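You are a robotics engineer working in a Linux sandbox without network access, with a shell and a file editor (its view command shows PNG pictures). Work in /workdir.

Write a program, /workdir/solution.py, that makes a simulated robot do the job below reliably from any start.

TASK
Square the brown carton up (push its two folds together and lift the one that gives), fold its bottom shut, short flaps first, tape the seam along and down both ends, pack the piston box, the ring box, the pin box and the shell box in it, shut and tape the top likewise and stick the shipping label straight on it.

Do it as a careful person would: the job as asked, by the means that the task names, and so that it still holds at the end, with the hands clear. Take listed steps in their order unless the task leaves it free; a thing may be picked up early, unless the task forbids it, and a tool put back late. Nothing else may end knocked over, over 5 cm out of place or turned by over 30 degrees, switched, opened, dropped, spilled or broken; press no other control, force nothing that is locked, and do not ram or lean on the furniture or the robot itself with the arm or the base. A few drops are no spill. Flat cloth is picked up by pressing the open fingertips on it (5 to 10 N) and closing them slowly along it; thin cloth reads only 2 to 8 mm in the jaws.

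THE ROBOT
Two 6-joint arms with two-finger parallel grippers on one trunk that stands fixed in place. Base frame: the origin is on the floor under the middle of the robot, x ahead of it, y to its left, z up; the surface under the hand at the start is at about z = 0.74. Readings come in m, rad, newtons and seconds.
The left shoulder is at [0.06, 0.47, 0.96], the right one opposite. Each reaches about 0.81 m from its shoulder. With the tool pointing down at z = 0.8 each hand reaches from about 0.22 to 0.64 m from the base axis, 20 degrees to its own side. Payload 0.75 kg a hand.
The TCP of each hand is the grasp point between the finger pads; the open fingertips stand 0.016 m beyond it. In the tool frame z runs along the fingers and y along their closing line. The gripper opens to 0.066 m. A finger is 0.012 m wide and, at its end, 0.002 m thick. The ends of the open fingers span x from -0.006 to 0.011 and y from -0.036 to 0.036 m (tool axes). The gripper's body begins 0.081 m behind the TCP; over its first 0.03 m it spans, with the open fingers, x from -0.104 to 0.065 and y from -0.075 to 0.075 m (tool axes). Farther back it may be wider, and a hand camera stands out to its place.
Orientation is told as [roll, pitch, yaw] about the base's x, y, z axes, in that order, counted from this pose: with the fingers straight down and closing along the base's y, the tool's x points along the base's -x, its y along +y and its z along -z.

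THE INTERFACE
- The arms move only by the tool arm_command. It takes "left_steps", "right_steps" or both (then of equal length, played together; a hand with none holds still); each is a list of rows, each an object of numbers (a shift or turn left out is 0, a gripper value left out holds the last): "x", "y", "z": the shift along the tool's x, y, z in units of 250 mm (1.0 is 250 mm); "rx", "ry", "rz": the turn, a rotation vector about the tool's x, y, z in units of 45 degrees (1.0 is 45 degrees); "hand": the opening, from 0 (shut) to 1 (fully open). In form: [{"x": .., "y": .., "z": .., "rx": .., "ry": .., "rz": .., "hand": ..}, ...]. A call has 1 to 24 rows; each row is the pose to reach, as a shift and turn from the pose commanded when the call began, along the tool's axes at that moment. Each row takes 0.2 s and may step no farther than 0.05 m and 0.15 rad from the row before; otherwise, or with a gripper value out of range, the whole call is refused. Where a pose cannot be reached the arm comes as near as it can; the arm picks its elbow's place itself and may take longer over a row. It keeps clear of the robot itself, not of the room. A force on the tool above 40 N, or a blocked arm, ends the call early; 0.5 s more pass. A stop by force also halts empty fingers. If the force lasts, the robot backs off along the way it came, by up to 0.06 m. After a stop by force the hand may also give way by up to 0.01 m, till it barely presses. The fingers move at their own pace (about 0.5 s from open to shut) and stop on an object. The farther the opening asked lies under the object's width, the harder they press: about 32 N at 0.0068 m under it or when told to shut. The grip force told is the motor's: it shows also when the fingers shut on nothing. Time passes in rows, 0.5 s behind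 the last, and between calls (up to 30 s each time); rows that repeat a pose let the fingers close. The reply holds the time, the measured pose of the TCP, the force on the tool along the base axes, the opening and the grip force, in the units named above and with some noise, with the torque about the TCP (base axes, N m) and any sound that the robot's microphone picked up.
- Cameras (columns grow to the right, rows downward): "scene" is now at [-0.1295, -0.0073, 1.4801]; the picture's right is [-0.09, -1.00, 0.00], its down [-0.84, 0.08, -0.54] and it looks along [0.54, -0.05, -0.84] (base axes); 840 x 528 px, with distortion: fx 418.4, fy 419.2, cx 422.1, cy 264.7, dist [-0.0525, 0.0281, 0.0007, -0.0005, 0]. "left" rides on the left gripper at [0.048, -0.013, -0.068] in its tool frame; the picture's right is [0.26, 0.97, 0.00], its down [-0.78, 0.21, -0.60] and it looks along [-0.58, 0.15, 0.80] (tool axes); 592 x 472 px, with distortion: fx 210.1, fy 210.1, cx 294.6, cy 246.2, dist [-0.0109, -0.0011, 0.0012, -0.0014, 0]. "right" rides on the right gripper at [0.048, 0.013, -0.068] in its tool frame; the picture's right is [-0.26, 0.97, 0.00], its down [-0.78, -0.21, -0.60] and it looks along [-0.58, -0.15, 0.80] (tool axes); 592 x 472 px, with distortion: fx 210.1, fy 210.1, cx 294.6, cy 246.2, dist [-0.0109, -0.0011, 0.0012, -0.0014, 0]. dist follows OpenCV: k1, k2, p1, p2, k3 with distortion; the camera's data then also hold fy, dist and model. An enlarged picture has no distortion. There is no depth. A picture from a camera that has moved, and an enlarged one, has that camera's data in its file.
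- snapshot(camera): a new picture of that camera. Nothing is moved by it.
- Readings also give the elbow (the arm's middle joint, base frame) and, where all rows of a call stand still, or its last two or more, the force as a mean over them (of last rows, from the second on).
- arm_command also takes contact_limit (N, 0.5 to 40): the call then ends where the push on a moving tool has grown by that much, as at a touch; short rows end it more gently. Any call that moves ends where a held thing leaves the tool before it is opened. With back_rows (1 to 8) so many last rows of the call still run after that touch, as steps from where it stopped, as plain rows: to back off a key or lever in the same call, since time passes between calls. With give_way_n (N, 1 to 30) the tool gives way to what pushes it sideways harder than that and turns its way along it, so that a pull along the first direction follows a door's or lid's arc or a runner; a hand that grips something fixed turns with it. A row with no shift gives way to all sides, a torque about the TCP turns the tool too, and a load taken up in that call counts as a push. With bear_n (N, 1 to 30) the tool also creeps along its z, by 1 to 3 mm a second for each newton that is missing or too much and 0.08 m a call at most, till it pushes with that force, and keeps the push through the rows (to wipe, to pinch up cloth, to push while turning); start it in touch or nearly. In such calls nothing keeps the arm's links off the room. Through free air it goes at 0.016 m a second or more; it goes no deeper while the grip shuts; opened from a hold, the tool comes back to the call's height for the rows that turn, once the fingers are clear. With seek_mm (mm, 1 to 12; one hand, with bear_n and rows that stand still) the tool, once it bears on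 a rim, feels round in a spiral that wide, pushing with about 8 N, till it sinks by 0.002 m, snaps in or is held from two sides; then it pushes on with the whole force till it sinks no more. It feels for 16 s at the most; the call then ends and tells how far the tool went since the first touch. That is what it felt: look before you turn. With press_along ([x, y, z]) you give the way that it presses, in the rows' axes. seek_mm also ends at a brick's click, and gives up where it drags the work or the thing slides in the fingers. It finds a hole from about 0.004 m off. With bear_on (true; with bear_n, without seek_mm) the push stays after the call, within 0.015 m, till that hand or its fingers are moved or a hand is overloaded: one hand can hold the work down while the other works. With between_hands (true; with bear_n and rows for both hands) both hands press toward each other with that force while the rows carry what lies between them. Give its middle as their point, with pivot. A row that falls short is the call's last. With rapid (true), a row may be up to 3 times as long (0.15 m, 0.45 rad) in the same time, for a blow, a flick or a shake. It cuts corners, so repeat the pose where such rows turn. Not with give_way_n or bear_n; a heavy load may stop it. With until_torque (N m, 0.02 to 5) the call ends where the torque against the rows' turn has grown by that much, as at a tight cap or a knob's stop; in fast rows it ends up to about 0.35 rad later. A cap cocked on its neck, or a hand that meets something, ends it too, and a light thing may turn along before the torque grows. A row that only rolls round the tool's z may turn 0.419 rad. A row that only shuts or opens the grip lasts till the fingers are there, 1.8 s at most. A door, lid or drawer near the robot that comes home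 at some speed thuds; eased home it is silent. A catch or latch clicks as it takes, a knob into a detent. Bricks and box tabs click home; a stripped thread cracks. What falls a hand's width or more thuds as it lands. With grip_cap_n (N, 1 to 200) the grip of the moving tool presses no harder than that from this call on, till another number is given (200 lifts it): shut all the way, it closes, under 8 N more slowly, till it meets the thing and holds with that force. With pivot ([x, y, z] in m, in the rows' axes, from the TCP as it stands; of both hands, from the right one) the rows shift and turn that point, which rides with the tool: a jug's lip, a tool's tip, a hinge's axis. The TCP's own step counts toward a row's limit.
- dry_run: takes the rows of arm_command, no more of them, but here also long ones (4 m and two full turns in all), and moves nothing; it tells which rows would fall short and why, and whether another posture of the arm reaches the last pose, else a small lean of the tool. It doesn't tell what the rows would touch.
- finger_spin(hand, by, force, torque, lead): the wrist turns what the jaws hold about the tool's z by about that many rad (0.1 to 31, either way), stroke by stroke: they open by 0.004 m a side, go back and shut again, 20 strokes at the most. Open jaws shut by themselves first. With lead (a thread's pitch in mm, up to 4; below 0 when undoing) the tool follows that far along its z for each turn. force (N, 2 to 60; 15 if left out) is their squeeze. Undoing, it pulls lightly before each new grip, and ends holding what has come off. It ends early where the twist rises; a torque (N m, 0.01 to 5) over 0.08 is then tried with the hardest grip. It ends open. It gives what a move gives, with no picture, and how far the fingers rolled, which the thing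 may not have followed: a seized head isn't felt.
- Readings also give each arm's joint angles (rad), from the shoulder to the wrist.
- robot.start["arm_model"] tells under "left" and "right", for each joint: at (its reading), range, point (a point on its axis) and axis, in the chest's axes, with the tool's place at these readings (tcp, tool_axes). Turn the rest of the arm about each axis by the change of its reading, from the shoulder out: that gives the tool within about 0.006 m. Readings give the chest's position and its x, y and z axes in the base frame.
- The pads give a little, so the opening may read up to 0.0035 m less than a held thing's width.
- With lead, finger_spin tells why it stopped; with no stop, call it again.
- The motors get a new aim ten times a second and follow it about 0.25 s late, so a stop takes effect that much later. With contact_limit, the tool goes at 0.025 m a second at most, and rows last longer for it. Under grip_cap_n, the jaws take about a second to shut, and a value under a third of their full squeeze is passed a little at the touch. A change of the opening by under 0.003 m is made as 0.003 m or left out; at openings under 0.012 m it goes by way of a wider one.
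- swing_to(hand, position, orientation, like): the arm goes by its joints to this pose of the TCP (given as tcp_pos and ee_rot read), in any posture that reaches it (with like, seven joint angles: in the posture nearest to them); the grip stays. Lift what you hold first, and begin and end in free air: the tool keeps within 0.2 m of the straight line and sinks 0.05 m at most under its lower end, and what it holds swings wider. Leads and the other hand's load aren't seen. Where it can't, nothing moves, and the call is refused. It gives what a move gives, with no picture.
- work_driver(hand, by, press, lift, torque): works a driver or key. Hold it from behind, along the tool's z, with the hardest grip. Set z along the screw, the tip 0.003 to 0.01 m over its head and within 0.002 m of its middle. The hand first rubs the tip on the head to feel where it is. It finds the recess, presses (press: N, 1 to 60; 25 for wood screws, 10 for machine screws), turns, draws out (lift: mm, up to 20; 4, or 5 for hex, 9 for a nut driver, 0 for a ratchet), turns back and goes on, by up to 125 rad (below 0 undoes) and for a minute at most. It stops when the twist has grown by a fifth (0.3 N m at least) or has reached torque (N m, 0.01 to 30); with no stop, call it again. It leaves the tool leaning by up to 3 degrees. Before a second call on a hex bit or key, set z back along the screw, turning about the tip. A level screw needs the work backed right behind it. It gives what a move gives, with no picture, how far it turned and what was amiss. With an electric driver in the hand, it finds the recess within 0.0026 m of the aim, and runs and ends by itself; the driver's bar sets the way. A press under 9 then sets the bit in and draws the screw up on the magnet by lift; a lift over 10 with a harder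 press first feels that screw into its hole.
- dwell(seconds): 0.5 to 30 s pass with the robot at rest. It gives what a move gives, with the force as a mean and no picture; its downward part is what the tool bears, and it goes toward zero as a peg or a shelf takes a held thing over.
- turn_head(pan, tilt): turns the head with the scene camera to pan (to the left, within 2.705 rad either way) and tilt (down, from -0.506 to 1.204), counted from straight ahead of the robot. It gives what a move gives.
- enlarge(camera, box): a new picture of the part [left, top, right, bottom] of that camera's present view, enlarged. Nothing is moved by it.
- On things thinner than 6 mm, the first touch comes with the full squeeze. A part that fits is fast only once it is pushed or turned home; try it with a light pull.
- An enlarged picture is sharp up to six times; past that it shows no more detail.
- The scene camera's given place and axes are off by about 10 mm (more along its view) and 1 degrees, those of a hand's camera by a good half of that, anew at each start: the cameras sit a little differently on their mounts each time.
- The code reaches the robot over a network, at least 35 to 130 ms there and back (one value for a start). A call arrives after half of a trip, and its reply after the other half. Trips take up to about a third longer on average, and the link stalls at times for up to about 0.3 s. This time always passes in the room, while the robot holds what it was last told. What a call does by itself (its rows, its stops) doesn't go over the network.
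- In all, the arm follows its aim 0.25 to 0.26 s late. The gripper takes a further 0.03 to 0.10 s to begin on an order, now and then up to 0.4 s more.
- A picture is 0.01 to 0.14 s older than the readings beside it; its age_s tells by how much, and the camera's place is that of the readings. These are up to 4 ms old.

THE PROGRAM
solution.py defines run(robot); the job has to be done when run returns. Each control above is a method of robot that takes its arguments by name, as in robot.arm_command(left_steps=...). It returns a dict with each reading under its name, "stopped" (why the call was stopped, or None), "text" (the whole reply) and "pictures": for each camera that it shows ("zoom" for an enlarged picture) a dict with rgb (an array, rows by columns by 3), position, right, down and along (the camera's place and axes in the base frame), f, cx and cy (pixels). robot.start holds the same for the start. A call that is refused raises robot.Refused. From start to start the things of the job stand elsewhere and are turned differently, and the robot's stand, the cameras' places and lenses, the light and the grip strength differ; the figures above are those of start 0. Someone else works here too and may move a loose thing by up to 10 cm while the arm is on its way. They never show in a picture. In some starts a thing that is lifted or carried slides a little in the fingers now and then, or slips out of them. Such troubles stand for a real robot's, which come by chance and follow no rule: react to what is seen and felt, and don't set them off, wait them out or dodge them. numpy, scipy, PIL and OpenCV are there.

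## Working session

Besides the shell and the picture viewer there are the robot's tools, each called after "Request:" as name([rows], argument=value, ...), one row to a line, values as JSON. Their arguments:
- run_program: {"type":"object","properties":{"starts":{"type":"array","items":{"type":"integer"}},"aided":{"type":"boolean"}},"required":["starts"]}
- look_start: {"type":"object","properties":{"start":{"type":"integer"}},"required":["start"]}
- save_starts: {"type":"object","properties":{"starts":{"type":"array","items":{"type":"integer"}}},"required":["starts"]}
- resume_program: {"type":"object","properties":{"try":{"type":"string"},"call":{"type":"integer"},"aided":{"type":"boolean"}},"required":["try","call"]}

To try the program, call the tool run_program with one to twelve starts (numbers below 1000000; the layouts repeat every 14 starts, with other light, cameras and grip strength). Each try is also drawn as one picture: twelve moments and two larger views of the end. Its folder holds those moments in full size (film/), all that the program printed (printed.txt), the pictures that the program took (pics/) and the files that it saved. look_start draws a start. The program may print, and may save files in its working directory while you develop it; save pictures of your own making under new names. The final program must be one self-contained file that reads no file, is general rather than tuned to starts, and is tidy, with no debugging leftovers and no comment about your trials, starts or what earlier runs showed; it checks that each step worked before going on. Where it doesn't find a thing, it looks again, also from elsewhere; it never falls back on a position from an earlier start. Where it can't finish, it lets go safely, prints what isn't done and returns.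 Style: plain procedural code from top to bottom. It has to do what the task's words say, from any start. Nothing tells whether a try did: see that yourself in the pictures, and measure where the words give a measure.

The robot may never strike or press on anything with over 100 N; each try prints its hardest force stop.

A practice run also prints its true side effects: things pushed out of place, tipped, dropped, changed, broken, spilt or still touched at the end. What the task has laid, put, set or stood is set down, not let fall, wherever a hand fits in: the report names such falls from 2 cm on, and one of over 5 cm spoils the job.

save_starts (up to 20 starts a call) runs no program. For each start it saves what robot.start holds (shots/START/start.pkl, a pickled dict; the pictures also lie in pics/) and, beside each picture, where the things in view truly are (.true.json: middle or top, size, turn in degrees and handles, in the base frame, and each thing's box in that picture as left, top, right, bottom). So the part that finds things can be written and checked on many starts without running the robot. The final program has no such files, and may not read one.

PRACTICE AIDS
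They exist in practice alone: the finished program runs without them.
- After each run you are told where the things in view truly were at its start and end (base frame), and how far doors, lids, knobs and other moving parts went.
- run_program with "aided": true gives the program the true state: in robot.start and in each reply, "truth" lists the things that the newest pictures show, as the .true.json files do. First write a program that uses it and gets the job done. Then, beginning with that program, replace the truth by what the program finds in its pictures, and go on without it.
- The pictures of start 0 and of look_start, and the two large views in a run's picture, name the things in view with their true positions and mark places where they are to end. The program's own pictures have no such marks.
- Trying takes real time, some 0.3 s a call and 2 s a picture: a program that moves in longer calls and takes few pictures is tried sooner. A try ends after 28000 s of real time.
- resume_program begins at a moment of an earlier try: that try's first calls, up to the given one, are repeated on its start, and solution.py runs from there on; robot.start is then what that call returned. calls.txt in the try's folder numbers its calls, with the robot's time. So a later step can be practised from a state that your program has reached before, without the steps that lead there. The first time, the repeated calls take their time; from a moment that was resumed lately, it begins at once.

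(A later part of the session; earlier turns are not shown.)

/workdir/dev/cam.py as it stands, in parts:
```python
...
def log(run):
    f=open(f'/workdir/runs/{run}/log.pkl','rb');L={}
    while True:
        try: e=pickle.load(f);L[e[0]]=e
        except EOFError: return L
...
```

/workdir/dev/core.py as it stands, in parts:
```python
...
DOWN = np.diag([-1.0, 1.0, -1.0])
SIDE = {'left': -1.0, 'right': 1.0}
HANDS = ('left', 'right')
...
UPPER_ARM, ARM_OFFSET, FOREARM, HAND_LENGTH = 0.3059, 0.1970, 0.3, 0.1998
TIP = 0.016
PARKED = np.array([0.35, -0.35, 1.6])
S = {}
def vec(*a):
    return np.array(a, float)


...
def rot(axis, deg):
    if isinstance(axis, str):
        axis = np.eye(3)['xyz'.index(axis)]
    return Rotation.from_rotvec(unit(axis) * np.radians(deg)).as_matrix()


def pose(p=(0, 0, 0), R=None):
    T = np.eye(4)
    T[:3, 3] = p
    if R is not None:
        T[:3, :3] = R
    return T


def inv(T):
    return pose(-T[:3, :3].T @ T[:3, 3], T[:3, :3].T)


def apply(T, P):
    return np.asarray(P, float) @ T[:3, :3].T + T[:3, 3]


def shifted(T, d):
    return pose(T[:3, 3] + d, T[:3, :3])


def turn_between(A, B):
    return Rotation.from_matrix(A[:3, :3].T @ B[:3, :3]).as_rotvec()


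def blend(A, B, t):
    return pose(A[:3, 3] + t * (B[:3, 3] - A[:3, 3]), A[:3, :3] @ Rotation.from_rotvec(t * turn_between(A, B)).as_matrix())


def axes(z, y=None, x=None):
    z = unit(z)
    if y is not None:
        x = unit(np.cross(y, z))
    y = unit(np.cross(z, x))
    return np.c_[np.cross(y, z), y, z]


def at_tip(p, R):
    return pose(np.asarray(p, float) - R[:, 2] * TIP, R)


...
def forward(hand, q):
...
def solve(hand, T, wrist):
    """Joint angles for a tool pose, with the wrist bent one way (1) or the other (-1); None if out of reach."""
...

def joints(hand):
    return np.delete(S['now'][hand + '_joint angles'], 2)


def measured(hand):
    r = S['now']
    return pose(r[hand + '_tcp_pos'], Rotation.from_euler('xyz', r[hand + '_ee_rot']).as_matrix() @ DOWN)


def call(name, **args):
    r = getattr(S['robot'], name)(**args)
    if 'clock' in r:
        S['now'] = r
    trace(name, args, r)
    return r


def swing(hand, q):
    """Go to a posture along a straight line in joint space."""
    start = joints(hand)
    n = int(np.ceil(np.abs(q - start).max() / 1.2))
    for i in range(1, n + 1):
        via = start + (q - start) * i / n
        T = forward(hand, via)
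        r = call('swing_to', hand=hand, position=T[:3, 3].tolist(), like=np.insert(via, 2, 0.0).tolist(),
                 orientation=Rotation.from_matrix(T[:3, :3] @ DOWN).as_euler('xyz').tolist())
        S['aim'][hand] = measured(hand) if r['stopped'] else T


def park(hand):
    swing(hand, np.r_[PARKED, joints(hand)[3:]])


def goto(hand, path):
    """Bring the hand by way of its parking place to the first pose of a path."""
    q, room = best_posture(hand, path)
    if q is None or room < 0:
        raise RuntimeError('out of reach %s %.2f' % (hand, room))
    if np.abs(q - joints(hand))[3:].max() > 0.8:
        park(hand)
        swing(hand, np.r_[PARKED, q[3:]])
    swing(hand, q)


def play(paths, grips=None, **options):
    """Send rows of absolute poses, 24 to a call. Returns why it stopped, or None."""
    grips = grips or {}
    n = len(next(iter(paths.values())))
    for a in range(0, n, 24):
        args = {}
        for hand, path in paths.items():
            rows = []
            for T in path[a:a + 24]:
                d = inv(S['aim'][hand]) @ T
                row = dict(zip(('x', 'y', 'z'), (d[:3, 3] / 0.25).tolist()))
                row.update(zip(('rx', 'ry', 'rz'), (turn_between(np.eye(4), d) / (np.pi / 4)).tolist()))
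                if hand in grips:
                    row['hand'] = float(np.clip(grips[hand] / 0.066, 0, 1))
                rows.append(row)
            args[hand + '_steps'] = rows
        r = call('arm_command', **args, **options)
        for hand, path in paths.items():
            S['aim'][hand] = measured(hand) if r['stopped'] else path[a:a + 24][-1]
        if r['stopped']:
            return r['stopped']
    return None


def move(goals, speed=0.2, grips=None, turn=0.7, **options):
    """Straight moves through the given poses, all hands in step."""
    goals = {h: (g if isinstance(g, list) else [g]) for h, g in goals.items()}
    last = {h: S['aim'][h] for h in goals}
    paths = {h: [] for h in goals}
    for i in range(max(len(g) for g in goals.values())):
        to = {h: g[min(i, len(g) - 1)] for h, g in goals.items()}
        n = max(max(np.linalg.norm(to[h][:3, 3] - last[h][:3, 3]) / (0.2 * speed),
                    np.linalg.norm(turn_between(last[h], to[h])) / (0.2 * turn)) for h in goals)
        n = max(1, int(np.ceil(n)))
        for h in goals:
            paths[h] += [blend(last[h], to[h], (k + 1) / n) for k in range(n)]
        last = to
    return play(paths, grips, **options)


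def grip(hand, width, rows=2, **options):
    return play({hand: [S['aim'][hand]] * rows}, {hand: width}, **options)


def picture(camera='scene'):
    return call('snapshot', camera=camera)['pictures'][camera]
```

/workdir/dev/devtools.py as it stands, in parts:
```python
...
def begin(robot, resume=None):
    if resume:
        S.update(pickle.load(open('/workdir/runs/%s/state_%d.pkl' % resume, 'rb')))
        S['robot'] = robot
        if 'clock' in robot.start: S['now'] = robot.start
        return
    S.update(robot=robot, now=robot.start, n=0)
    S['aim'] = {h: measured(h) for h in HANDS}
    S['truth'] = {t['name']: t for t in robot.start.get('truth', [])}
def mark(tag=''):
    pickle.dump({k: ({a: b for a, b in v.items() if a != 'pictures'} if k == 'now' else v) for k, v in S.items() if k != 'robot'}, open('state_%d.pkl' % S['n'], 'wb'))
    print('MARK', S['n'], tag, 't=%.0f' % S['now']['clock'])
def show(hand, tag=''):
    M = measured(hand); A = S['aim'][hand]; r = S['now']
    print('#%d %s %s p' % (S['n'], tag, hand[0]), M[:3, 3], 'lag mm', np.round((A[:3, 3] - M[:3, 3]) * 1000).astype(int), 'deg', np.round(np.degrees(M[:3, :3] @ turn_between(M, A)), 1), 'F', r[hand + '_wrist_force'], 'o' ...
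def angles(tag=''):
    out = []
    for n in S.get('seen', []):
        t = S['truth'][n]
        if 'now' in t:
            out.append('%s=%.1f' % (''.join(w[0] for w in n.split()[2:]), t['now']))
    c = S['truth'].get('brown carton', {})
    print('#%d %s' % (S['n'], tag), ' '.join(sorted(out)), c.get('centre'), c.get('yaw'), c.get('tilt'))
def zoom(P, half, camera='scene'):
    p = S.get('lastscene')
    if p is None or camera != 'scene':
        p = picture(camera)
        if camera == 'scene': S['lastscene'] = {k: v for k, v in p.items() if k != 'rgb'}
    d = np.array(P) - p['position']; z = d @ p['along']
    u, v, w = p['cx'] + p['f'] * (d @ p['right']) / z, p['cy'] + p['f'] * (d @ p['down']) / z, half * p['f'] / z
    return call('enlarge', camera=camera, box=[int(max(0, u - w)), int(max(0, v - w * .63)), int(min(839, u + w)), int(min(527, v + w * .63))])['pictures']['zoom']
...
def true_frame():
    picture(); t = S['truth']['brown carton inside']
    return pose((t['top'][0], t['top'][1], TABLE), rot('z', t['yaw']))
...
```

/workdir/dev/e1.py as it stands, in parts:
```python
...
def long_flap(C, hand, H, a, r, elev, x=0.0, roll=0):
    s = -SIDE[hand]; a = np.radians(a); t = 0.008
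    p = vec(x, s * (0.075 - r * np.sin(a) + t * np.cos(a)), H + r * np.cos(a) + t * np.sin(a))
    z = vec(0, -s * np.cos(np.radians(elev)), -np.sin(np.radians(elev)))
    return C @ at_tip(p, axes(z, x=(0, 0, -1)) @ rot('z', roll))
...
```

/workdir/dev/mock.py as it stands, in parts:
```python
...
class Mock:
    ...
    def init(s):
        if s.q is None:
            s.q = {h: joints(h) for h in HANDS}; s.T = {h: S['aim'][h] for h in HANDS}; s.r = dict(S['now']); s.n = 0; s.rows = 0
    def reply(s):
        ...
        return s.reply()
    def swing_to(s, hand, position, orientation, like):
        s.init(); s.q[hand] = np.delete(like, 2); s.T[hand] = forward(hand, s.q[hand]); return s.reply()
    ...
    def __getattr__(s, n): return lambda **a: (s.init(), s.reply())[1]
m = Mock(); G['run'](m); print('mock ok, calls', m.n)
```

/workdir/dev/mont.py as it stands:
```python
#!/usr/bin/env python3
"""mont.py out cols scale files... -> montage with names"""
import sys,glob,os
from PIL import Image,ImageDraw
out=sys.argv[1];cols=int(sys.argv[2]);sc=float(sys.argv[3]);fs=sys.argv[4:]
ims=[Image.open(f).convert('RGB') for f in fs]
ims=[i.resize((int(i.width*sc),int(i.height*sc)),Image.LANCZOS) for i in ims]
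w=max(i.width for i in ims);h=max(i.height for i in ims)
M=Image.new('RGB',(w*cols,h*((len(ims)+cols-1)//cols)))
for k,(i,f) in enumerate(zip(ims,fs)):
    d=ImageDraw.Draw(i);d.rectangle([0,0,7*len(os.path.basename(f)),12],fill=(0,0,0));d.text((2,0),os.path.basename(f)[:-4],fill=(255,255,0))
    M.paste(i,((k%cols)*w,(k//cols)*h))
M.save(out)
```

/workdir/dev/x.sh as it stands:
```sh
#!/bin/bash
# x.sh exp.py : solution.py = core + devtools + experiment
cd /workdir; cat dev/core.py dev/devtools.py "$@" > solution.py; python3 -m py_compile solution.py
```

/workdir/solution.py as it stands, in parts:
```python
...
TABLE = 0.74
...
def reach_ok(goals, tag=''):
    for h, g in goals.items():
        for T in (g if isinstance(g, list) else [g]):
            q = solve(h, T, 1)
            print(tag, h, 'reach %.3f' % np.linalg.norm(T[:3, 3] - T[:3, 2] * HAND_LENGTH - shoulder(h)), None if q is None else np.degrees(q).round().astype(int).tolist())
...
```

```bash
cd /workdir; cat > dev/fric.py <<'E'
import sys; sys.path.insert(0,'/workdir/dev')
exec(open('/workdir/dev/core.py').read())
from cam import log
from scipy.optimize import least_squares
np.set_printoptions(precision=3,suppress=True,linewidth=200)
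def levers(h,q):
    def pe(q):
        T=forward(h,q); ez=UPPER_ARM*np.cos(q[1]+ARM_OFFSET)
        return np.array([ez,FOREARM*np.cos(q[1]+q[2]),T[2,2]])
    return np.array([(pe(q+1e-4*np.eye(6)[j])-pe(q))/1e-4 for j in range(6)])
D=[]
for run in sys.argv[1:]:
    L=log(run); ns=sorted(L)
    for h in HANDS:
        R=[]
        for a,b in zip(ns,ns[1:]):
            if L[a][1]!='arm_command' or a<2: continue
            qm=np.delete(L[a][3][h+'_joint angles'],2); qc=solve(h,L[b][4][h],1); q0=solve(h,L[a][4][h],1)
            J=np.array([(solve(h,pose(v[:3],Rotation.from_rotvec(v[3:]).as_matrix())@L[b][4][h],1)-qc)/1e-5 for v in 1e-5*np.eye(6)]).T
            R.append((qc-qm,qc-q0,levers(h,qm),J,np.delete(L[a][3][h+'_joint angles'],2)-np.delete(L[max(a-1,1)][3][h+'_joint angles'],2)))
        D.append([np.array([r[i] for r in R]) for i in range(5)])
def res(p,detail=False):
    m=np.r_[2.0,p[0],p[1]]*9.81; a=p[2:8]; f=p[8:14]; b=p[14:20]; out=[]
    for i,(e,dq,lv,J,dm) in enumerate(D):
        g=lv@m; sg=np.sign(dq)
        r=np.degrees(e+J@p[20+6*i:26+6*i])-(a*g+sg*(f+b*np.abs(g)))
        r=r*(np.abs(dq)>0.05)
        if detail: print(np.sqrt((r**2).sum(0)/(r!=0).sum(0)),'mean*sign',(r*sg).sum(0)/(r!=0).sum(0),'mean',r.sum(0)/(r!=0).sum(0),p[20+6*i:26+6*i])
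        out.append(r.ravel())
    return np.r_[np.concatenate(out),p[[2,7,14,19]]]
p=least_squares(res,np.r_[1.2,0.09,np.zeros(18+6*len(D))],loss='soft_l1',f_scale=0.15).x
print('m',p[:2],'\na',p[2:8],'\nf',p[8:14],'\nb',p[14:20]); res(p,True)
E
python3 dev/fric.py 018_start6 018_start3
```

```text
m [1.656 0.108] 
a [0.    0.179 0.07  0.393 0.162 0.   ] 
f [0.174 0.311 0.123 0.204 0.253 0.184] 
b [-0.     0.096  0.068  0.005  0.036  0.   ]
[0.163 0.175 0.274 0.18  0.258 0.239] mean*sign [-0.004 -0.012  0.082  0.     0.059 -0.012] mean [ 0.012 -0.002  0.002  0.01   0.03   0.008] [ 0.018 -0.006  0.002 -0.006 -0.017  0.001]
[0.188 0.251 0.435 0.21  0.288 0.235] mean*sign [-0.009  0.086 -0.072  0.05  -0.012  0.048] mean [-0.017 -0.01   0.064 -0.004 -0.    -0.011] [ 0.014  0.021  0.008  0.022 -0.014  0.001]
[0.155 0.191 0.388 0.195 0.176 0.21 ] mean*sign [ 0.022  0.005 -0.028 -0.052 -0.021  0.   ] mean [-0.001  0.006 -0.071 -0.004  0.032 -0.007] [ 0.016 -0.023  0.009 -0.023 -0.015  0.002]
[0.13  0.141 0.192 0.213 0.174 0.241] mean*sign [-0.019 -0.047 -0.025 -0.009 -0.029 -0.031] mean [ 0.009 -0.002 -0.003  0.027  0.01   0.018] [ 0.018  0.007  0.003  0.007 -0.016 -0.   ]
```

```bash
cd /workdir; cat >> dev/fric.py <<'E'
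L=log(sys.argv[1])
for n in sorted(L):
    if L[n][1]=='dwell':
        print('dwell',*[np.degrees(np.delete(np.array(L[n][3][h+'_joint angles'])-L[n-1][3][h+'_joint angles'],2)) for h in HANDS],*[1000*(np.array(L[n][3][h+'_tcp_pos'])-L[n-1][3][h+'_tcp_pos']) for h in HANDS])
m=np.r_[2.0,p[0],p[1]]*9.81
e,dq,lv,J,dm=D[3]; E=np.degrees(e+J@p[38:44]); g=lv@m
for j in (1,2):
    o=np.argsort(dq[:,j]); print('joint',j+1,'(dq,g,e)'); print(' '.join('%.1f/%.1f/%.2f'%(np.degrees(dq[i,j]),g[i,j],E[i,j]) for i in o))
E
python3 dev/fric.py 018_start6 018_start3 | tail -11
```

```text
dwell [0.115 0.057 0.115 0.    0.115 0.   ] [ 0.     0.057  0.115 -0.057  0.     0.   ] [-0.2  0.1 -0.9] [-0.4 -0.8 -0.7]
dwell [ 0.    -0.229 -0.115  0.     0.115  0.115] [ 0.     0.    -0.115 -0.115  0.     0.   ] [-0.9  0.4  1.3] [-0.3  0.3  1.2]
dwell [ 0.115  0.057  0.    -0.115 -0.172  0.   ] [0.    0.115 0.229 0.115 0.    0.   ] [ 1.2 -0.7  0.5] [ 0.3  0.9 -1.5]
dwell [ 0.     0.115 -0.115  0.    -0.115  0.   ] [ 0.    -0.172  0.057 -0.172  0.    -0.172] [ 0.8 -0.2  0.2] [-0.2 -0.9  0. ]
dwell [-0.172  0.    -0.115  0.172  0.    -0.115] [ 0.     0.     0.115  0.    -0.057  0.   ] [ 0.1  0.1 -0.2] [-0.3 -0.3 -0.3]
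dwell [0.    0.    0.115 0.516 0.115 0.   ] [ 0.229  0.115 -0.229  0.     0.057  0.   ] [-1.4 -0.5 -1.4] [ 0.1  0.8 -0.2]
dwell [ 0.     0.115 -0.229  0.     0.     0.   ] [0.    0.    0.115 0.    0.    0.   ] [ 0.9 -0.9  0.4] [ 0.   0.  -0.8]
joint 2 (dq,g,e)
-25.1/-4.0/-1.45 -15.3/-6.0/-2.07 -14.6/-6.7/-2.03 -14.3/-4.5/-1.41 -13.2/-3.7/-1.25 -12.1/-6.7/-2.20 -9.9/-5.5/-1.77 -9.4/-3.9/-1.51 -8.3/-4.5/-1.56 -7.7/-6.3/-1.96 -6.3/-7.5/-2.23 -5.4/-5.6/-1.73 -4.8/-6.4/-1.90 -4.1/-6.7/-2.40 -4.1/-4.1/-1.54 -4.0/-8.6/-2.60 -4.0/-8.3/-2.41 -3.7/-7.6/-2.38 -3.4/-4.1/-1.53 -3.4/-7.6/-2.43 -3.3/-8.0/-2.68 -3.3/-7.3/-2.41 -3.2/-4.7/-1.50 -3.1/-6.6/-1.84 -3.0/-5.0/-1.33 -2.3/-7.5/-2.52 -2.2/-5.3/-1.57 -2.0/-7.9/-2.45 -1.8/-7.3/-2.34 -1.3/-7.9/-2.55 -1.3/-4.8/-1.66 -0.7/-7.3/-2.64 -0.7/-5.9/-0.93 -0.5/-7.3/-2.44 -0.5/-6.5/-2.19 -0.5/-4.8/-0.62 -0.4/-5.5/-0.75 -0.1/-6.7/-1.89 0.1/-4.3/-0.33 0.2/-7.5/-0.33 0.4/-6.5/-1.69 0.5/-5.3/0.03 0.6/-4.2/-0.95 0.6/-7.8/-1.78 0.6/-5.6/-0.94 0.7/-5.9/-0.51 1.1/-5.2/-0.36 1.4/-4.4/-0.12 1.5/-5.0/0.14 1.5/-5.5/-0.30 1.6/-5.3/-0.31 2.3/-4.7/-0.10 2.4/-7.2/-0.44 2.5/-4.2/-0.15 2.6/-7.6/-0.17 2.8/-3.9/-0.09 2.8/-7.5/-0.34 3.3/-5.6/-0.42 3.3/-7.0/-0.26 3.5/-6.9/-0.32 3.5/-3.1/-0.05 4.2/-5.3/-0.21 4.2/-6.3/-0.32 4.7/-6.7/-0.13 5.0/-8.5/-0.52 5.1/-6.8/-0.46 5.5/-7.0/-0.41 7.2/-4.9/-0.12 8.3/-6.1/-0.02 9.9/-5.2/-0.05 18.9/-5.7/-0.32 20.2/-7.2/-0.48 24.2/-8.4/-0.25 31.4/-7.3/-0.38 32.9/-7.9/-0.29
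joint 3 (dq,g,e)
-19.2/-4.3/-0.51 -17.1/-5.0/-0.80 -16.1/-5.3/-1.28 -15.9/-4.6/-0.89 -13.9/-3.3/-0.45 -13.6/-5.2/-0.89 -13.0/-4.2/-0.64 -10.0/-5.4/-0.98 -9.7/-4.7/-0.83 -6.4/-5.2/-0.65 -5.9/-5.6/-0.79 -5.8/-4.9/-0.92 -5.1/-5.2/-0.75 -4.6/-5.2/-0.78 -3.5/-4.6/-0.60 -3.2/-4.8/-0.49 -2.5/-5.5/-1.13 -2.5/-5.3/-0.88 -2.4/-4.8/-0.92 -2.1/-5.5/-0.73 -2.0/-4.7/-0.76 -1.6/-5.0/-0.75 -1.4/-5.0/-0.95 -1.3/-4.9/-0.74 -1.2/-5.5/-1.21 -1.0/-5.1/-0.61 -0.9/-5.2/-0.73 -0.8/-4.2/-0.40 -0.5/-5.3/-0.97 -0.1/-5.0/-0.33 0.1/-5.1/-0.15 0.2/-5.0/-0.13 0.3/-5.2/0.32 0.3/-3.3/-0.09 0.3/-4.7/-0.08 0.4/-5.5/-0.53 0.5/-5.0/-0.07 0.8/-4.5/0.03 0.9/-4.8/-0.20 0.9/-4.7/0.04 1.2/-5.2/-0.00 1.5/-5.5/-0.15 1.5/-5.0/-0.39 1.6/-5.2/0.28 1.9/-4.9/0.04 1.9/-5.5/-0.17 2.1/-4.7/0.09 2.2/-3.7/0.19 2.2/-4.9/0.03 2.2/-4.8/-0.24 2.2/-4.7/0.13 2.6/-5.1/0.08 3.0/-5.1/0.05 3.1/-3.7/0.06 3.4/-4.1/0.35 3.4/-4.9/-0.29 3.5/-3.6/0.07 3.8/-5.1/0.03 4.4/-4.2/-0.07 4.5/-4.9/0.19 5.3/-4.7/-0.07 5.6/-5.1/-0.20 5.7/-4.6/0.25 6.0/-4.6/0.44 6.0/-3.7/0.20 6.1/-5.4/0.32 6.2/-4.9/-0.03 8.0/-4.9/-0.00 8.2/-4.7/0.55 8.5/-5.0/-0.06 10.1/-5.0/-0.12 10.1/-4.8/-0.03 10.4/-5.0/0.17 16.1/-4.0/0.27 19.2/-4.8/-0.03
```

```bash
cd /workdir; sed -n '/^def hzoom/,$p' runs/010_start6/solution.py | tail -n +3; sed -n '/^def hzoom/,$p' runs/012_start6/solution.py | tail -n +3; cat runs/012_start6/printed.txt | cut -c1-200; ls runs/010_start6/pics runs/012_start6/pics | grep png
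```

```text
ROLLER = vec(0.235, -0.0335, 0)
def gun_truth():
    t = S['truth']['red tape gun']; d = np.array(t['centre']) - t['handles'][0]
    print('   gun', t['centre'], t['yaw'], t['tilt'], 'phi %.0f side %.0f' % (np.degrees(np.arctan2(d[2], d[0])) % 360 - 10.3, np.degrees(np.arcsin(d[1] / np.linalg.norm(d)))), t['foot_top_z'], S['truth']['brown carton']['centre'], [n for n in S['seen'] if 'tape' in n])
def gun_at(p, phi):
    gx = vec(np.cos(np.radians(phi)), 0, np.sin(np.radians(phi))); gz = vec(0, -1, 0)
    R = np.c_[gx, np.cross(gz, gx), gz]
    return pose(np.array(p) - R @ ROLLER, R)
def run(robot):
    begin(robot, ('010_start6', 19))
    H = pose((0.038, 0, 0.002), rot('y', -37) @ DOWN)
    swing('left', look_pose('left', vec(0.44, 0.09, 0.87), (0.44, -0.10, 0.84)))
    def step(p, phi, v=0.05):
        move({'right': gun_at(p, phi) @ H}, v, turn=0.3); show('right', (p, phi)); hzoom('left', [146, 60, 446, 300]); gun_truth()
    step((0.47, -0.10, 0.79), 285)
    step((0.47, -0.10, 0.748), 285)
    step((0.42, -0.10, 0.748), 285)
    step((0.41, -0.10, 0.80), 285)
    step((0.44, -0.10, 0.79), 245)
    step((0.44, -0.10, 0.755), 245)
    step((0.39, -0.10, 0.755), 245)
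    step((0.38, -0.10, 0.81), 255)
    zoom((0.42, -0.12, 0.8), 0.15)
#21 ((0.47, -0.1, 0.79), 285) r p [ 0.451 -0.103  0.977] lag mm [ 0  1 12] deg [ 0.9 -1.2 -0.2] F [1.5, 1.0, -3.4] o 0.0218 27.9
   gun [0.478, -0.098, 0.929] 6.0 91 phi 281 side 1 [0.767, 1.092] [0.415, 0.035, 0.742] ['red tape gun']
#23 ((0.47, -0.1, 0.748), 285) r p [ 0.452 -0.101  0.958] lag mm [ -1  -2 -11] deg [-0.9  0.2  0.3] F [0.4, -1.3, 10.4] o 0.0218 27.8
   gun [0.48, -0.095, 0.912] 8.0 92 phi 281 side 1 [0.749, 1.076] [0.415, 0.035, 0.745] ['red tape gun']
#25 ((0.42, -0.1, 0.748), 285) r p [ 0.408 -0.102  0.958] lag mm [ -6   0 -11] deg [-1.   1.3  0.2] F [5.5, 1.6, 12.9] o 0.0218 28.6
   gun [0.437, -0.096, 0.913] 7.0 92 phi 283 side 1 [0.748, 1.077] [0.415, 0.035, 0.745] ['red tape gun']
#27 ((0.41, -0.1, 0.8), 285) r p [ 0.39  -0.106  0.966] lag mm [ 1  4 33] deg [ 2.5 -3.3  0.2] F [0.3, 0.5, -7.4] o 0.0218 27.8
   gun [0.416, -0.104, 0.918] -15.0 88 phi 279 side -2 [0.756, 1.08] [0.415, 0.035, 0.742] ['red tape gun']
#29 ((0.44, -0.1, 0.79), 245) r p [ 0.552 -0.104  0.936] lag mm [ 1  2 18] deg [ 1.6 -0.8 -0.4] F [-11.8, -3.4, -4.6] o 0.0218 28.2
   gun [0.544, -0.104, 0.883] -176.0 88 phi 241 side -2 [0.718, 1.049] [0.415, 0.035, 0.742] ['red tape gun']
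#31 ((0.44, -0.1, 0.755), 245) r p [ 0.553 -0.103  0.915] lag mm [0 1 4] deg [ 1.  -1.1  0.3] F [2.2, 1.0, 1.9] o 0.0218 27.4
   gun [0.544, -0.102, 0.862] -178.0 88 phi 241 side -2 [0.697, 1.028] [0.415, 0.035, 0.745] ['red tape gun']
#33 ((0.39, -0.1, 0.755), 245) r p [ 0.502 -0.105  0.894] lag mm [ 1  3 26] deg [ 1.7 -4.3  1.2] F [8.4, 4.0, 1.2] o 0.0228 27.9
   gun [0.486, -0.104, 0.845] -179.0 88 phi 232 side -1 [0.684, 1.005] [0.415, 0.035, 0.745] ['red tape gun']
#35 ((0.38, -0.1, 0.81), 255) r p [ 0.465 -0.104  0.958] lag mm [-2  2 34] deg [ 2.  -2.9 -0.1] F [8.3, 2.4, -5.7] o 0.0218 28.2
   gun [0.462, -0.103, 0.905] -177.0 88 phi 248 side -2 [0.738, 1.071] [0.415, 0.035, 0.742] ['red tape gun']
000_left.png
000_right.png
000_scene.png
006_right.png
008_right.png
009_scene.png
010_zoom.png
012_right.png
014_right.png
015_zoom.png
021_right.png
022_zoom.png
024_zoom.png
027_zoom.png
030_zoom.png
032_zoom.png
034_zoom.png
037_zoom.png
039_zoom.png
041_zoom.png
044_zoom.png
045_zoom.png
```

```bash
cd /workdir; grep -n "def run" -A32 runs/010_start6/solution.py | head -50; cd runs/012_start6/pics; /workdir/dev/mont.py /workdir/m1.png 3 0.7 024_zoom.png 030_zoom.png 037_zoom.png 039_zoom.png 044_zoom.png 045_zoom.png && echo ok
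```

```text
234:def run(robot):
235-    begin(robot)
236-    call('turn_head', pan=-0.2, tilt=0.8)
237-    G = pose((0.34, -0.469, 0.769), rot('z', 10))
238-    H = pose((0.038, 0, 0.002), rot('y', -30) @ DOWN)
239-    swing('right', shifted(G @ H, (0, 0, 0.12))); grip('right', 0.045)
240-    move({'right': shifted(G @ H, (0, 0, 0.04))}); show('right'); picture('right')
241-    move({'right': G @ H}, 0.05); show('right'); picture('right'); zoom((0.42, -0.45, 0.8), 0.2)
242-    grip('right', 0); show('right'); picture('right'); gun_truth()
243-    mark()
244-    move({'right': shifted(G @ H, (0, 0, 0.12))}, 0.1); show('right'); picture('right'); gun_truth(); zoom((0.42, -0.45, 0.9), 0.2)
245-    call('dwell', seconds=3); show('right'); gun_truth()
246-    move({'right': shifted(G @ H, (0, 0, 0.25))}, 0.15)
247-    move({'right': gun_at((0.50, -0.12, 0.85), 285) @ H}, 0.15); show('right'); picture('right'); gun_truth(); zoom((0.47, -0.12, 0.9), 0.25)
248-    print(gun_at((0.50, -0.12, 0.85), 285), joints('right'))
249-    mark()
ok
```

View /workdir/m1.png

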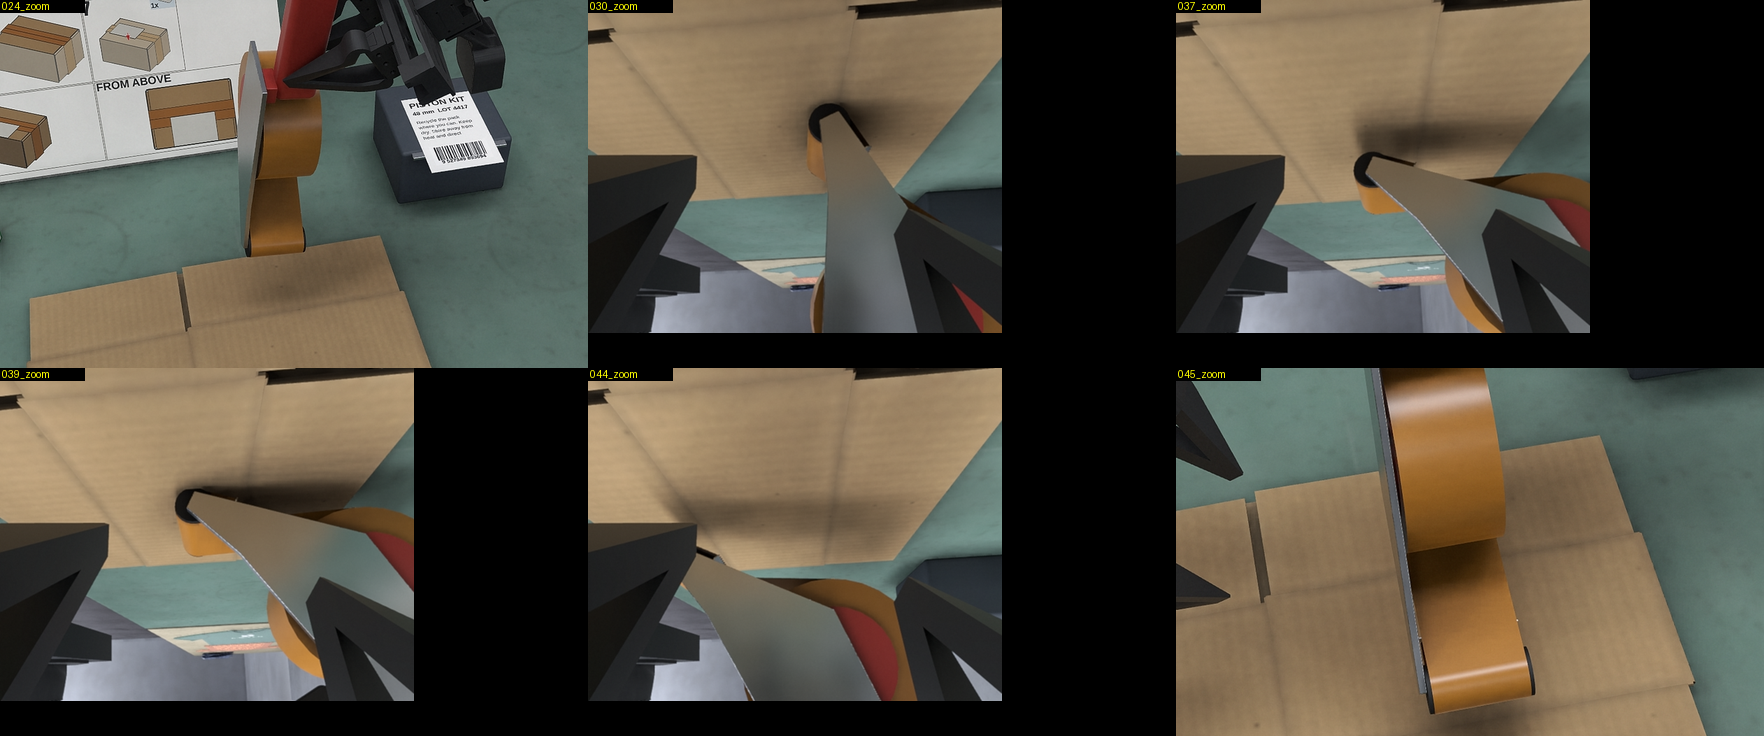

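```bash
cd /workdir; python3 - <<'E'
s=open('dev/core.py').read()
a=s.index('def joints'); b=s.index('def call')
s=s[:a]+'''def measured(hand):
    r = S['now']
    return pose(r[hand + '_tcp_pos'], Rotation.from_euler('xyz', r[hand + '_ee_rot']).as_matrix() @ DOWN)


def joints(hand):
    return np.delete(S['now'][hand + '_joint angles'], 2)


def lag(hand, q, way):
    """How far each soft joint stays behind its command, from weight and friction, when it turns the given way."""
    mass, centre = S['load'][hand]

    def energy(q):
        T = forward(hand, q)
        return 9.81 * (2.0 * UPPER_ARM * np.cos(q[1] + ARM_OFFSET) + 1.66 * FOREARM * np.cos(q[1] + q[2]) + 0.108 * T[2, 2]
                       + mass * apply(T, centre)[2])

    torque = (np.array([energy(q + d) for d in 1e-4 * np.eye(6)]) - energy(q)) / 1e-4
    return np.radians(JOINT_GIVE * torque + 0.9 * way * (JOINT_FRICTION + GEAR_FRICTION * np.abs(torque)))


def lead(hand, T):
    """The pose to command so that the tool comes to T; T becomes the hand's aim."""
    before = S['q'][hand]
    q = solve(hand, T, np.sign(before[4]))
    if q is None:
        raise RuntimeError('out of reach')
    q = np.unwrap([before, q], axis=0)[1]
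    S['way'][hand] = np.clip(S['way'][hand] + (q - before) / 0.002, -1, 1)
    S['q'][hand], S['aim'][hand] = q, T
    return forward(hand, q + lag(hand, q, S['way'][hand]))


def halted(hand):
    """After a stop the command is the measured pose."""
    S['aim'][hand] = S['sent'][hand] = measured(hand)
    S['q'][hand] = joints(hand)


'''+s[b:]
a=s.index('def swing'); b=s.index('def park')
s=s[:a]+'''def swing(hand, q):
    """Go to a posture along a straight line in joint space."""
    start = S['q'][hand]
    n = max(1, int(np.ceil(np.abs(q - start).max() / 1.2)))
    S['way'][hand] = np.clip(S['way'][hand] + (q - start) / 0.002, -1, 1)
    for i in range(1, n + 1):
        via = start + (q - start) * i / n
        T = forward(hand, via + lag(hand, via, S['way'][hand]))
        r = call('swing_to', hand=hand, position=T[:3, 3].tolist(), like=np.insert(via, 2, 0.0).tolist(),
                 orientation=Rotation.from_matrix(T[:3, :3] @ DOWN).as_euler('xyz').tolist())
        S['q'][hand], S['aim'][hand], S['sent'][hand] = via, forward(hand, via), T
        if r['stopped']:
            halted(hand)


'''+s[b:]
s=s.replace("swing(hand, np.r_[PARKED, joints(hand)[3:]])","swing(hand, np.r_[PARKED, S['q'][hand][3:]])")
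a=s.index('def play'); b=s.index('def move')
s=s[:a]+'''def play(paths, grips=None, **options):
    """Lead the hands through rows of poses, 24 to a call. Returns why they stopped, or None."""
    rows = {hand: [] for hand in paths}
    last = {hand: S['sent'][hand] for hand in paths}
    for i in range(len(next(iter(paths.values())))):
        to = {hand: lead(hand, path[i]) for hand, path in paths.items()}
        n = max(max(np.linalg.norm(to[h][:3, 3] - last[h][:3, 3]) / 0.048, np.linalg.norm(turn_between(last[h], to[h])) / 0.145)
                for h in paths)
        n = max(1, int(np.ceil(n)))
        for hand in paths:
            rows[hand] += [blend(last[hand], to[hand], (k + 1) / n) for k in range(n)]
        last = to
    for a in range(0, len(next(iter(rows.values()))), 24):
        args = {}
        for hand in paths:
            args[hand + '_steps'] = []
            for T in rows[hand][a:a + 24]:
                d = inv(S['sent'][hand]) @ T
                row = dict(zip(('x', 'y', 'z'), (d[:3, 3] / 0.25).tolist()))
                row.update(zip(('rx', 'ry', 'rz'), (turn_between(np.eye(4), d) / (np.pi / 4)).tolist()))
                if grips and hand in grips:
                    row['hand'] = float(np.clip(grips[hand] / 0.066, 0, 1))
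                args[hand + '_steps'].append(row)
            S['sent'][hand] = T
        stopped = call('arm_command', **args, **options)['stopped']
        if stopped:
            for hand in paths:
                halted(hand)
            return stopped
    return None


'''+s[b:]
s=s.replace("turn=0.7, **options","turn=0.6, **options")
s=s.replace("TIP = 0.016\n","""JOINT_GIVE = np.array([0.2, 0.179, 0.07, 0.39, 0.162, 0.0])
JOINT_FRICTION = np.array([0.174, 0.31, 0.12, 0.2, 0.25, 0.18])
GEAR_FRICTION = np.array([0.0, 0.096, 0.068, 0.005, 0.036, 0.0])
TIP = 0.016
""")
open('dev/core.py','w').write(s)
s=open('dev/devtools.py').read()
s=s.replace("""        if 'clock' in robot.start: S['now'] = robot.start
        return
""","""        if 'clock' in robot.start: S['now'] = robot.start
        if 'sent' not in S:
            S['sent'] = dict(S['aim']); S['q'] = {h: joints(h) for h in HANDS}; S['way'] = {h: np.zeros(6) for h in HANDS}; S['load'] = {h: (0, np.zeros(3)) for h in HANDS}
        return
""")
s=s.replace("""    S['truth'] = {t['name']""","""    S['sent'] = dict(S['aim']); S['q'] = {h: joints(h) for h in HANDS}; S['way'] = {h: np.zeros(6) for h in HANDS}; S['load'] = {h: (0, np.zeros(3)) for h in HANDS}
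    S['truth'] = {t['name']""")
s=s.replace("print('#%d %s' % (S['n'], tag), ' '.join(sorted(out))","print('#%d %s' % (S['n'], tag), ' '.join(sorted(o for o in out if not o.endswith('=0.0') and not o.endswith('=-0.0')))")
open('dev/devtools.py','w').write(s)
s=open('dev/mock.py').read()
s=s.replace("s.T = {h: S['aim'][h] for h in HANDS}","s.T = dict(SENT0)").replace("m = Mock(); G","b0 = G['begin']\ndef b1(*a):\n    global SENT0\n    b0(*a); SENT0 = dict(S['sent'])\nG['begin'] = b1\nm = Mock(); G")
open('dev/mock.py','w').write(s)
s=open('dev/e1.py').read()
a=s.index('def run')
s=s[:a]+'''ROLLER = vec(0.235, -0.0335, 0)
HOLD = pose((0.038, 0, 0.002), rot('y', -37) @ DOWN)
def gun_at(C, x, z, phi, y=0):
    gx = vec(np.cos(np.radians(phi)), 0, np.sin(np.radians(phi))); gz = vec(0, -1, 0)
    R = np.c_[gx, np.cross(gz, gx), gz]
    return C @ pose(vec(x, y, z) - R @ ROLLER, R) @ HOLD
def gun_truth(C):
    t = S['truth']['red tape gun']; c = apply(inv(C), t['centre']); d = c - apply(inv(C), t['handles'][0])
    print('   gun centre', c, 'phi %.0f side %.0f' % (np.degrees(np.arctan2(d[2], d[0])) % 360 - 10.3, np.degrees(np.arcsin(d[1] / np.linalg.norm(d)))), [n for n in S['seen'] if 'tape' in n])
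def presser(C, x, y, z, elev=27):
    return C @ at_tip((x, y, z + 0.0055), axes((0, -np.cos(np.radians(elev)), -np.sin(np.radians(elev))), x=(0, 0, 1)))
def run(robot):
    begin(robot, ('017_start6', 107))
    C = true_frame(); P = {}
    H = 0.177; EL = {'left': 35, 'right': 55}; RO = {'left': 180, 'right': 0}; X = {'left': -0.02, 'right': 0.0}
    for h in HANDS:
        P[h] = [long_flap(C, h, H, a, 0.06 - a / 9000, EL[h], X[h], RO[h]) for a in (-20, 0, 15, 30, 45, 60, 75, 86)]
        grip(h, 0); goto(h, [shifted(P[h][0], (0, -SIDE[h] * 0.04, 0.04))] + P[h])
    move({h: P[h][0] for h in HANDS}); show('left'); show('right')
    move({h: P[h][1:] for h in HANDS}, 0.05); show('left'); show('right'); picture(); angles()
    move({'left': [presser(C, -0.02, -0.012, H + 0.010), presser(C, -0.02, -0.012, H + 0.001)]}, 0.03); show('left'); picture(); angles()
    move({'right': shifted(S['aim']['right'], (0, -0.04, 0.08))}, 0.1); picture(); angles()
    C = true_frame(); S['C'] = C; zoom(apply(C, (0, 0, H)), 0.16); picture('left')
    G = pose((0.34, -0.469, 0.769), rot('z', 10)); T = G @ pose((0.038, 0, 0.002), rot('y', -30) @ DOWN)
    grip('right', 0.045); park('right'); goto('right', [shifted(T, (0, 0, 0.12)), T])
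    move({'right': shifted(T, (0, 0, 0.04))}); move({'right': T}, 0.05); show('right')
    grip('right', 0); S['load']['right'] = (0.48, apply(inv(HOLD), (0.11, 0, 0)))
    move({'right': shifted(T, (0, 0, 0.2))}, 0.1); show('right')
    move({'right': gun_at(C, 0.2, 0.2, 240)}, 0.15); show('right'); picture(); gun_truth(C); angles()
    mark()
    def step(way, v=0.04):
        move({'right': [gun_at(C, *w) for w in way]}, v, turn=0.3); show('right', way[-1]); zoom(apply(C, (0.05, 0, H)), 0.16); gun_truth(C); angles()
    step([(0.15, 0.125, 235), (0.125, 0.125, 235)])
    step([(0.114, 0.125, 235)])
    step([(0.114, 0.17, 245)])
    step([(0.113, 0.18, 255), (0.108, 0.188, 270), (0.10, 0.189, 280), (0.07, 0.189, 290)])
    step([(0.03, 0.189, 290)])
    picture('left'); mark()
'''
open('dev/e1.py','w').write(s)
E
dev/x.sh dev/e1.py; dev/mock.py
```

```text
  !! right fast [ -3.   5. 149. -62.  -7.  51.] [361, 241, 220, 159]
  !! right fast [  -3.   -4.  147. -131.   -8.  121.] [363, 241, 220, 159]
  !! right limit [   7.   17.   77. -125.  -64.  308.] [364, 241, 220, 159]
  !! right limit [   9.   18.   76. -123.  -58.  320.] [364, 241, 220, 159]
   gun centre [ 0.358 -0.238  0.029] phi -10 side 66 ['red tape gun']
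  !! right limit [  15.   15.   97. -108.  -47.  304.] [368, 367, 241, 220, 159]
   gun centre [ 0.358 -0.238  0.029] phi -10 side 66 ['red tape gun']
  !! right limit [  16.   14.   98. -107.  -46.  304.] [369, 367, 241, 220, 159]
   gun centre [ 0.358 -0.238  0.029] phi -10 side 66 ['red tape gun']
  !! right limit [  22.    6.   93. -126.  -42.  320.] [370, 367, 241, 220, 159]
   gun centre [ 0.358 -0.238  0.029] phi -10 side 66 ['red tape gun']
  !! right limit [  58.    3.   88. -211.  -40.  381.] [371, 367, 241, 220, 159]
  !! right limit [  64.    5.   86. -222.  -45.  389.] [371, 367, 241, 220, 159]
   gun centre [ 0.358 -0.238  0.029] phi -10 side 66 ['red tape gun']
  !! right limit [  70.    8.   82. -225.  -49.  393.] [372, 367, 241, 220, 159]
   gun centre [ 0.358 -0.238  0.029] phi -10 side 66 ['red tape gun']
mock ok, calls 29
```

```bash
cd /workdir; python3 - <<'E'
exec(open('/workdir/solution.py').read())
for yaw in (-45,-30):
  C = pose((0.35, -0.02, TABLE), rot('z', yaw))
  G = pose((0.34, -0.469, 0.769), rot('z', 10)); T = G @ pose((0.038, 0, 0.002), rot('y', -30) @ DOWN)
  reach_ok({'right':[T,shifted(T,(0,0,0.2))]},'pick')
  for H in (0.177,0.101):
    reach_ok({'right':[gun_at(C,*w) for w in [(0.2,H+.03,240),(0.12,H-.05,235),(0.11,H+.01,270),(0.07,H+.012,290),(-0.1,H+.012,300),(-0.12,H-.05,325)]]},'tape')
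E
```

```text
pick right reach 0.220 [-3, 16, 149, 155, 15, -167]
pick right reach 0.286 [-3, -22, 135, 10, 38, -19]
tape right reach 0.516 [8, 19, 75, 56, 61, 141]
tape right reach 0.447 [14, 17, 96, 71, 48, 125]
tape right reach 0.461 [40, 1, 92, 7, 34, 171]
tape right reach 0.472 [63, 4, 89, -40, 44, -153]
tape right reach 0.562 [88, 29, 55, -54, 71, -145]
tape right reach 0.607 None
tape right reach 0.484 [8, 22, 85, 63, 54, 127]
tape right reach 0.427 [14, 24, 102, 82, 45, 108]
tape right reach 0.418 [40, 3, 104, 11, 20, 167]
tape right reach 0.432 [63, 7, 100, -53, 34, -137]
tape right reach 0.531 [88, 30, 69, -59, 63, -132]
tape right reach 0.597 [98, 65, 30, -70, 83, -147]
pick right reach 0.220 [-3, 16, 149, 155, 15, -167]
pick right reach 0.286 [-3, -22, 135, 10, 38, -19]
tape right reach 0.609 None
tape right reach 0.536 [16, 35, 67, 63, 64, 132]
tape right reach 0.499 [36, 10, 80, 29, 43, 143]
tape right reach 0.466 [57, 3, 91, -18, 33, 177]
tape right reach 0.498 [89, 13, 81, -53, 54, -147]
tape right reach 0.514 [102, 34, 75, -75, 69, -137]
tape right reach 0.582 [12, 46, 43, 57, 72, 138]
tape right reach 0.520 [16, 40, 73, 68, 60, 120]
tape right reach 0.460 [36, 12, 93, 39, 32, 130]
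tape right reach 0.425 [57, 5, 102, -29, 20, -170]
tape right reach 0.463 [89, 16, 92, -63, 47, -132]
tape right reach 0.503 [102, 41, 79, -79, 66, -126]
```

```bash
cd /workdir; python3 - <<'E'
s=open('dev/e1.py').read()
s=s.replace("""    move({'right': shifted(T, (0, 0, 0.2))}, 0.1); show('right')
    move({'right': gun_at(C, 0.2, 0.2, 240)}, 0.15); show""","""    swing('right', solve('right', shifted(T, (0.03, 0, 0.12)), -1)); swing('right', solve('right', shifted(T, (0.05, 0, 0.3)), 1)); show('right')
    swing('right', solve('right', gun_at(C, 0.2, 0.22, 245), 1)); show""")
s=s.replace("goto('right', [shifted(T, (0, 0, 0.12)), T])","goto('right', [shifted(T, (0, 0, 0.06)), T])")
s=s.replace("(0.114, 0.17, 245)","(0.114, 0.17, 240)").replace("[(0.113, 0.18, 255), (0.108, 0.188, 270), (0.10, 0.189, 280), (0.07, 0.189, 290)]","[(0.113, 0.18, 245), (0.108, 0.188, 250), (0.10, 0.189, 255), (0.07, 0.189, 258)]").replace("(0.03, 0.189, 290)","(0.03, 0.189, 258)")
open('dev/e1.py','w').write(s)
E
dev/x.sh dev/e1.py; dev/mock.py | grep -v "gun centre"; python3 - <<'E'
exec(open('/workdir/solution.py').read())
G = pose((0.34, -0.469, 0.769), rot('z', 10)); T = G @ pose((0.038, 0, 0.002), rot('y', -30) @ DOWN)
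for d,k in (((0,0,0),-1),((0,0,.06),-1),((0.03,0,.12),-1),((0.05,0,.3),1)): print(np.degrees(solve('right',shifted(T,d),k)))
E
```

```text
  !! right fast [ -3.   5. 149. -61.  -7.  50.] [361, 241, 220, 159]
  !! right limit [ 43.  -1.  95.  15.  32. 177.] [372, 367, 241, 220, 159]
mock ok, calls 33
[ -2.548  15.578 148.753 -24.714 -15.06   13.052]
[  -2.548    0.416  147.981 -109.35    -6.611   98.56 ]
[  -2.242   -6.358  138.357 -161.488  -19.506  151.842]
[ -2.075 -16.932 110.828   7.176  56.862 -14.433]
```

```bash
cd /workdir; python3 - <<'E'
s=open('dev/e1.py').read()
a=s.index("    grip('right', 0.045); park"); b=s.index("    swing('right', solve('right', gun_at(C, 0.2, 0.22")
s=s[:a]+"""    grip('right', 0.045); park('right'); up = solve('right', shifted(T, (0.02, 0, 0.3)), 1); swing('right', np.r_[PARKED, up[3:]]); swing('right', up)
    low = solve('right', shifted(T, (0, 0, 0.025)), -1); swing('right', low); move({'right': T}, 0.04); show('right')
    grip('right', 0); S['load']['right'] = (0.48, apply(inv(HOLD), (0.11, 0, 0)))
    move({'right': shifted(T, (0, 0, 0.025))}, 0.05); swing('right', up); show('right')
"""+s[b:]
s=s.replace("(0.03, 0.189, 258)","(0.03, 0.189, 250)")
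open('dev/e1.py','w').write(s)
E
dev/x.sh dev/e1.py; dev/mock.py | grep -v "gun centre"
```

```text
mock ok, calls 27
```

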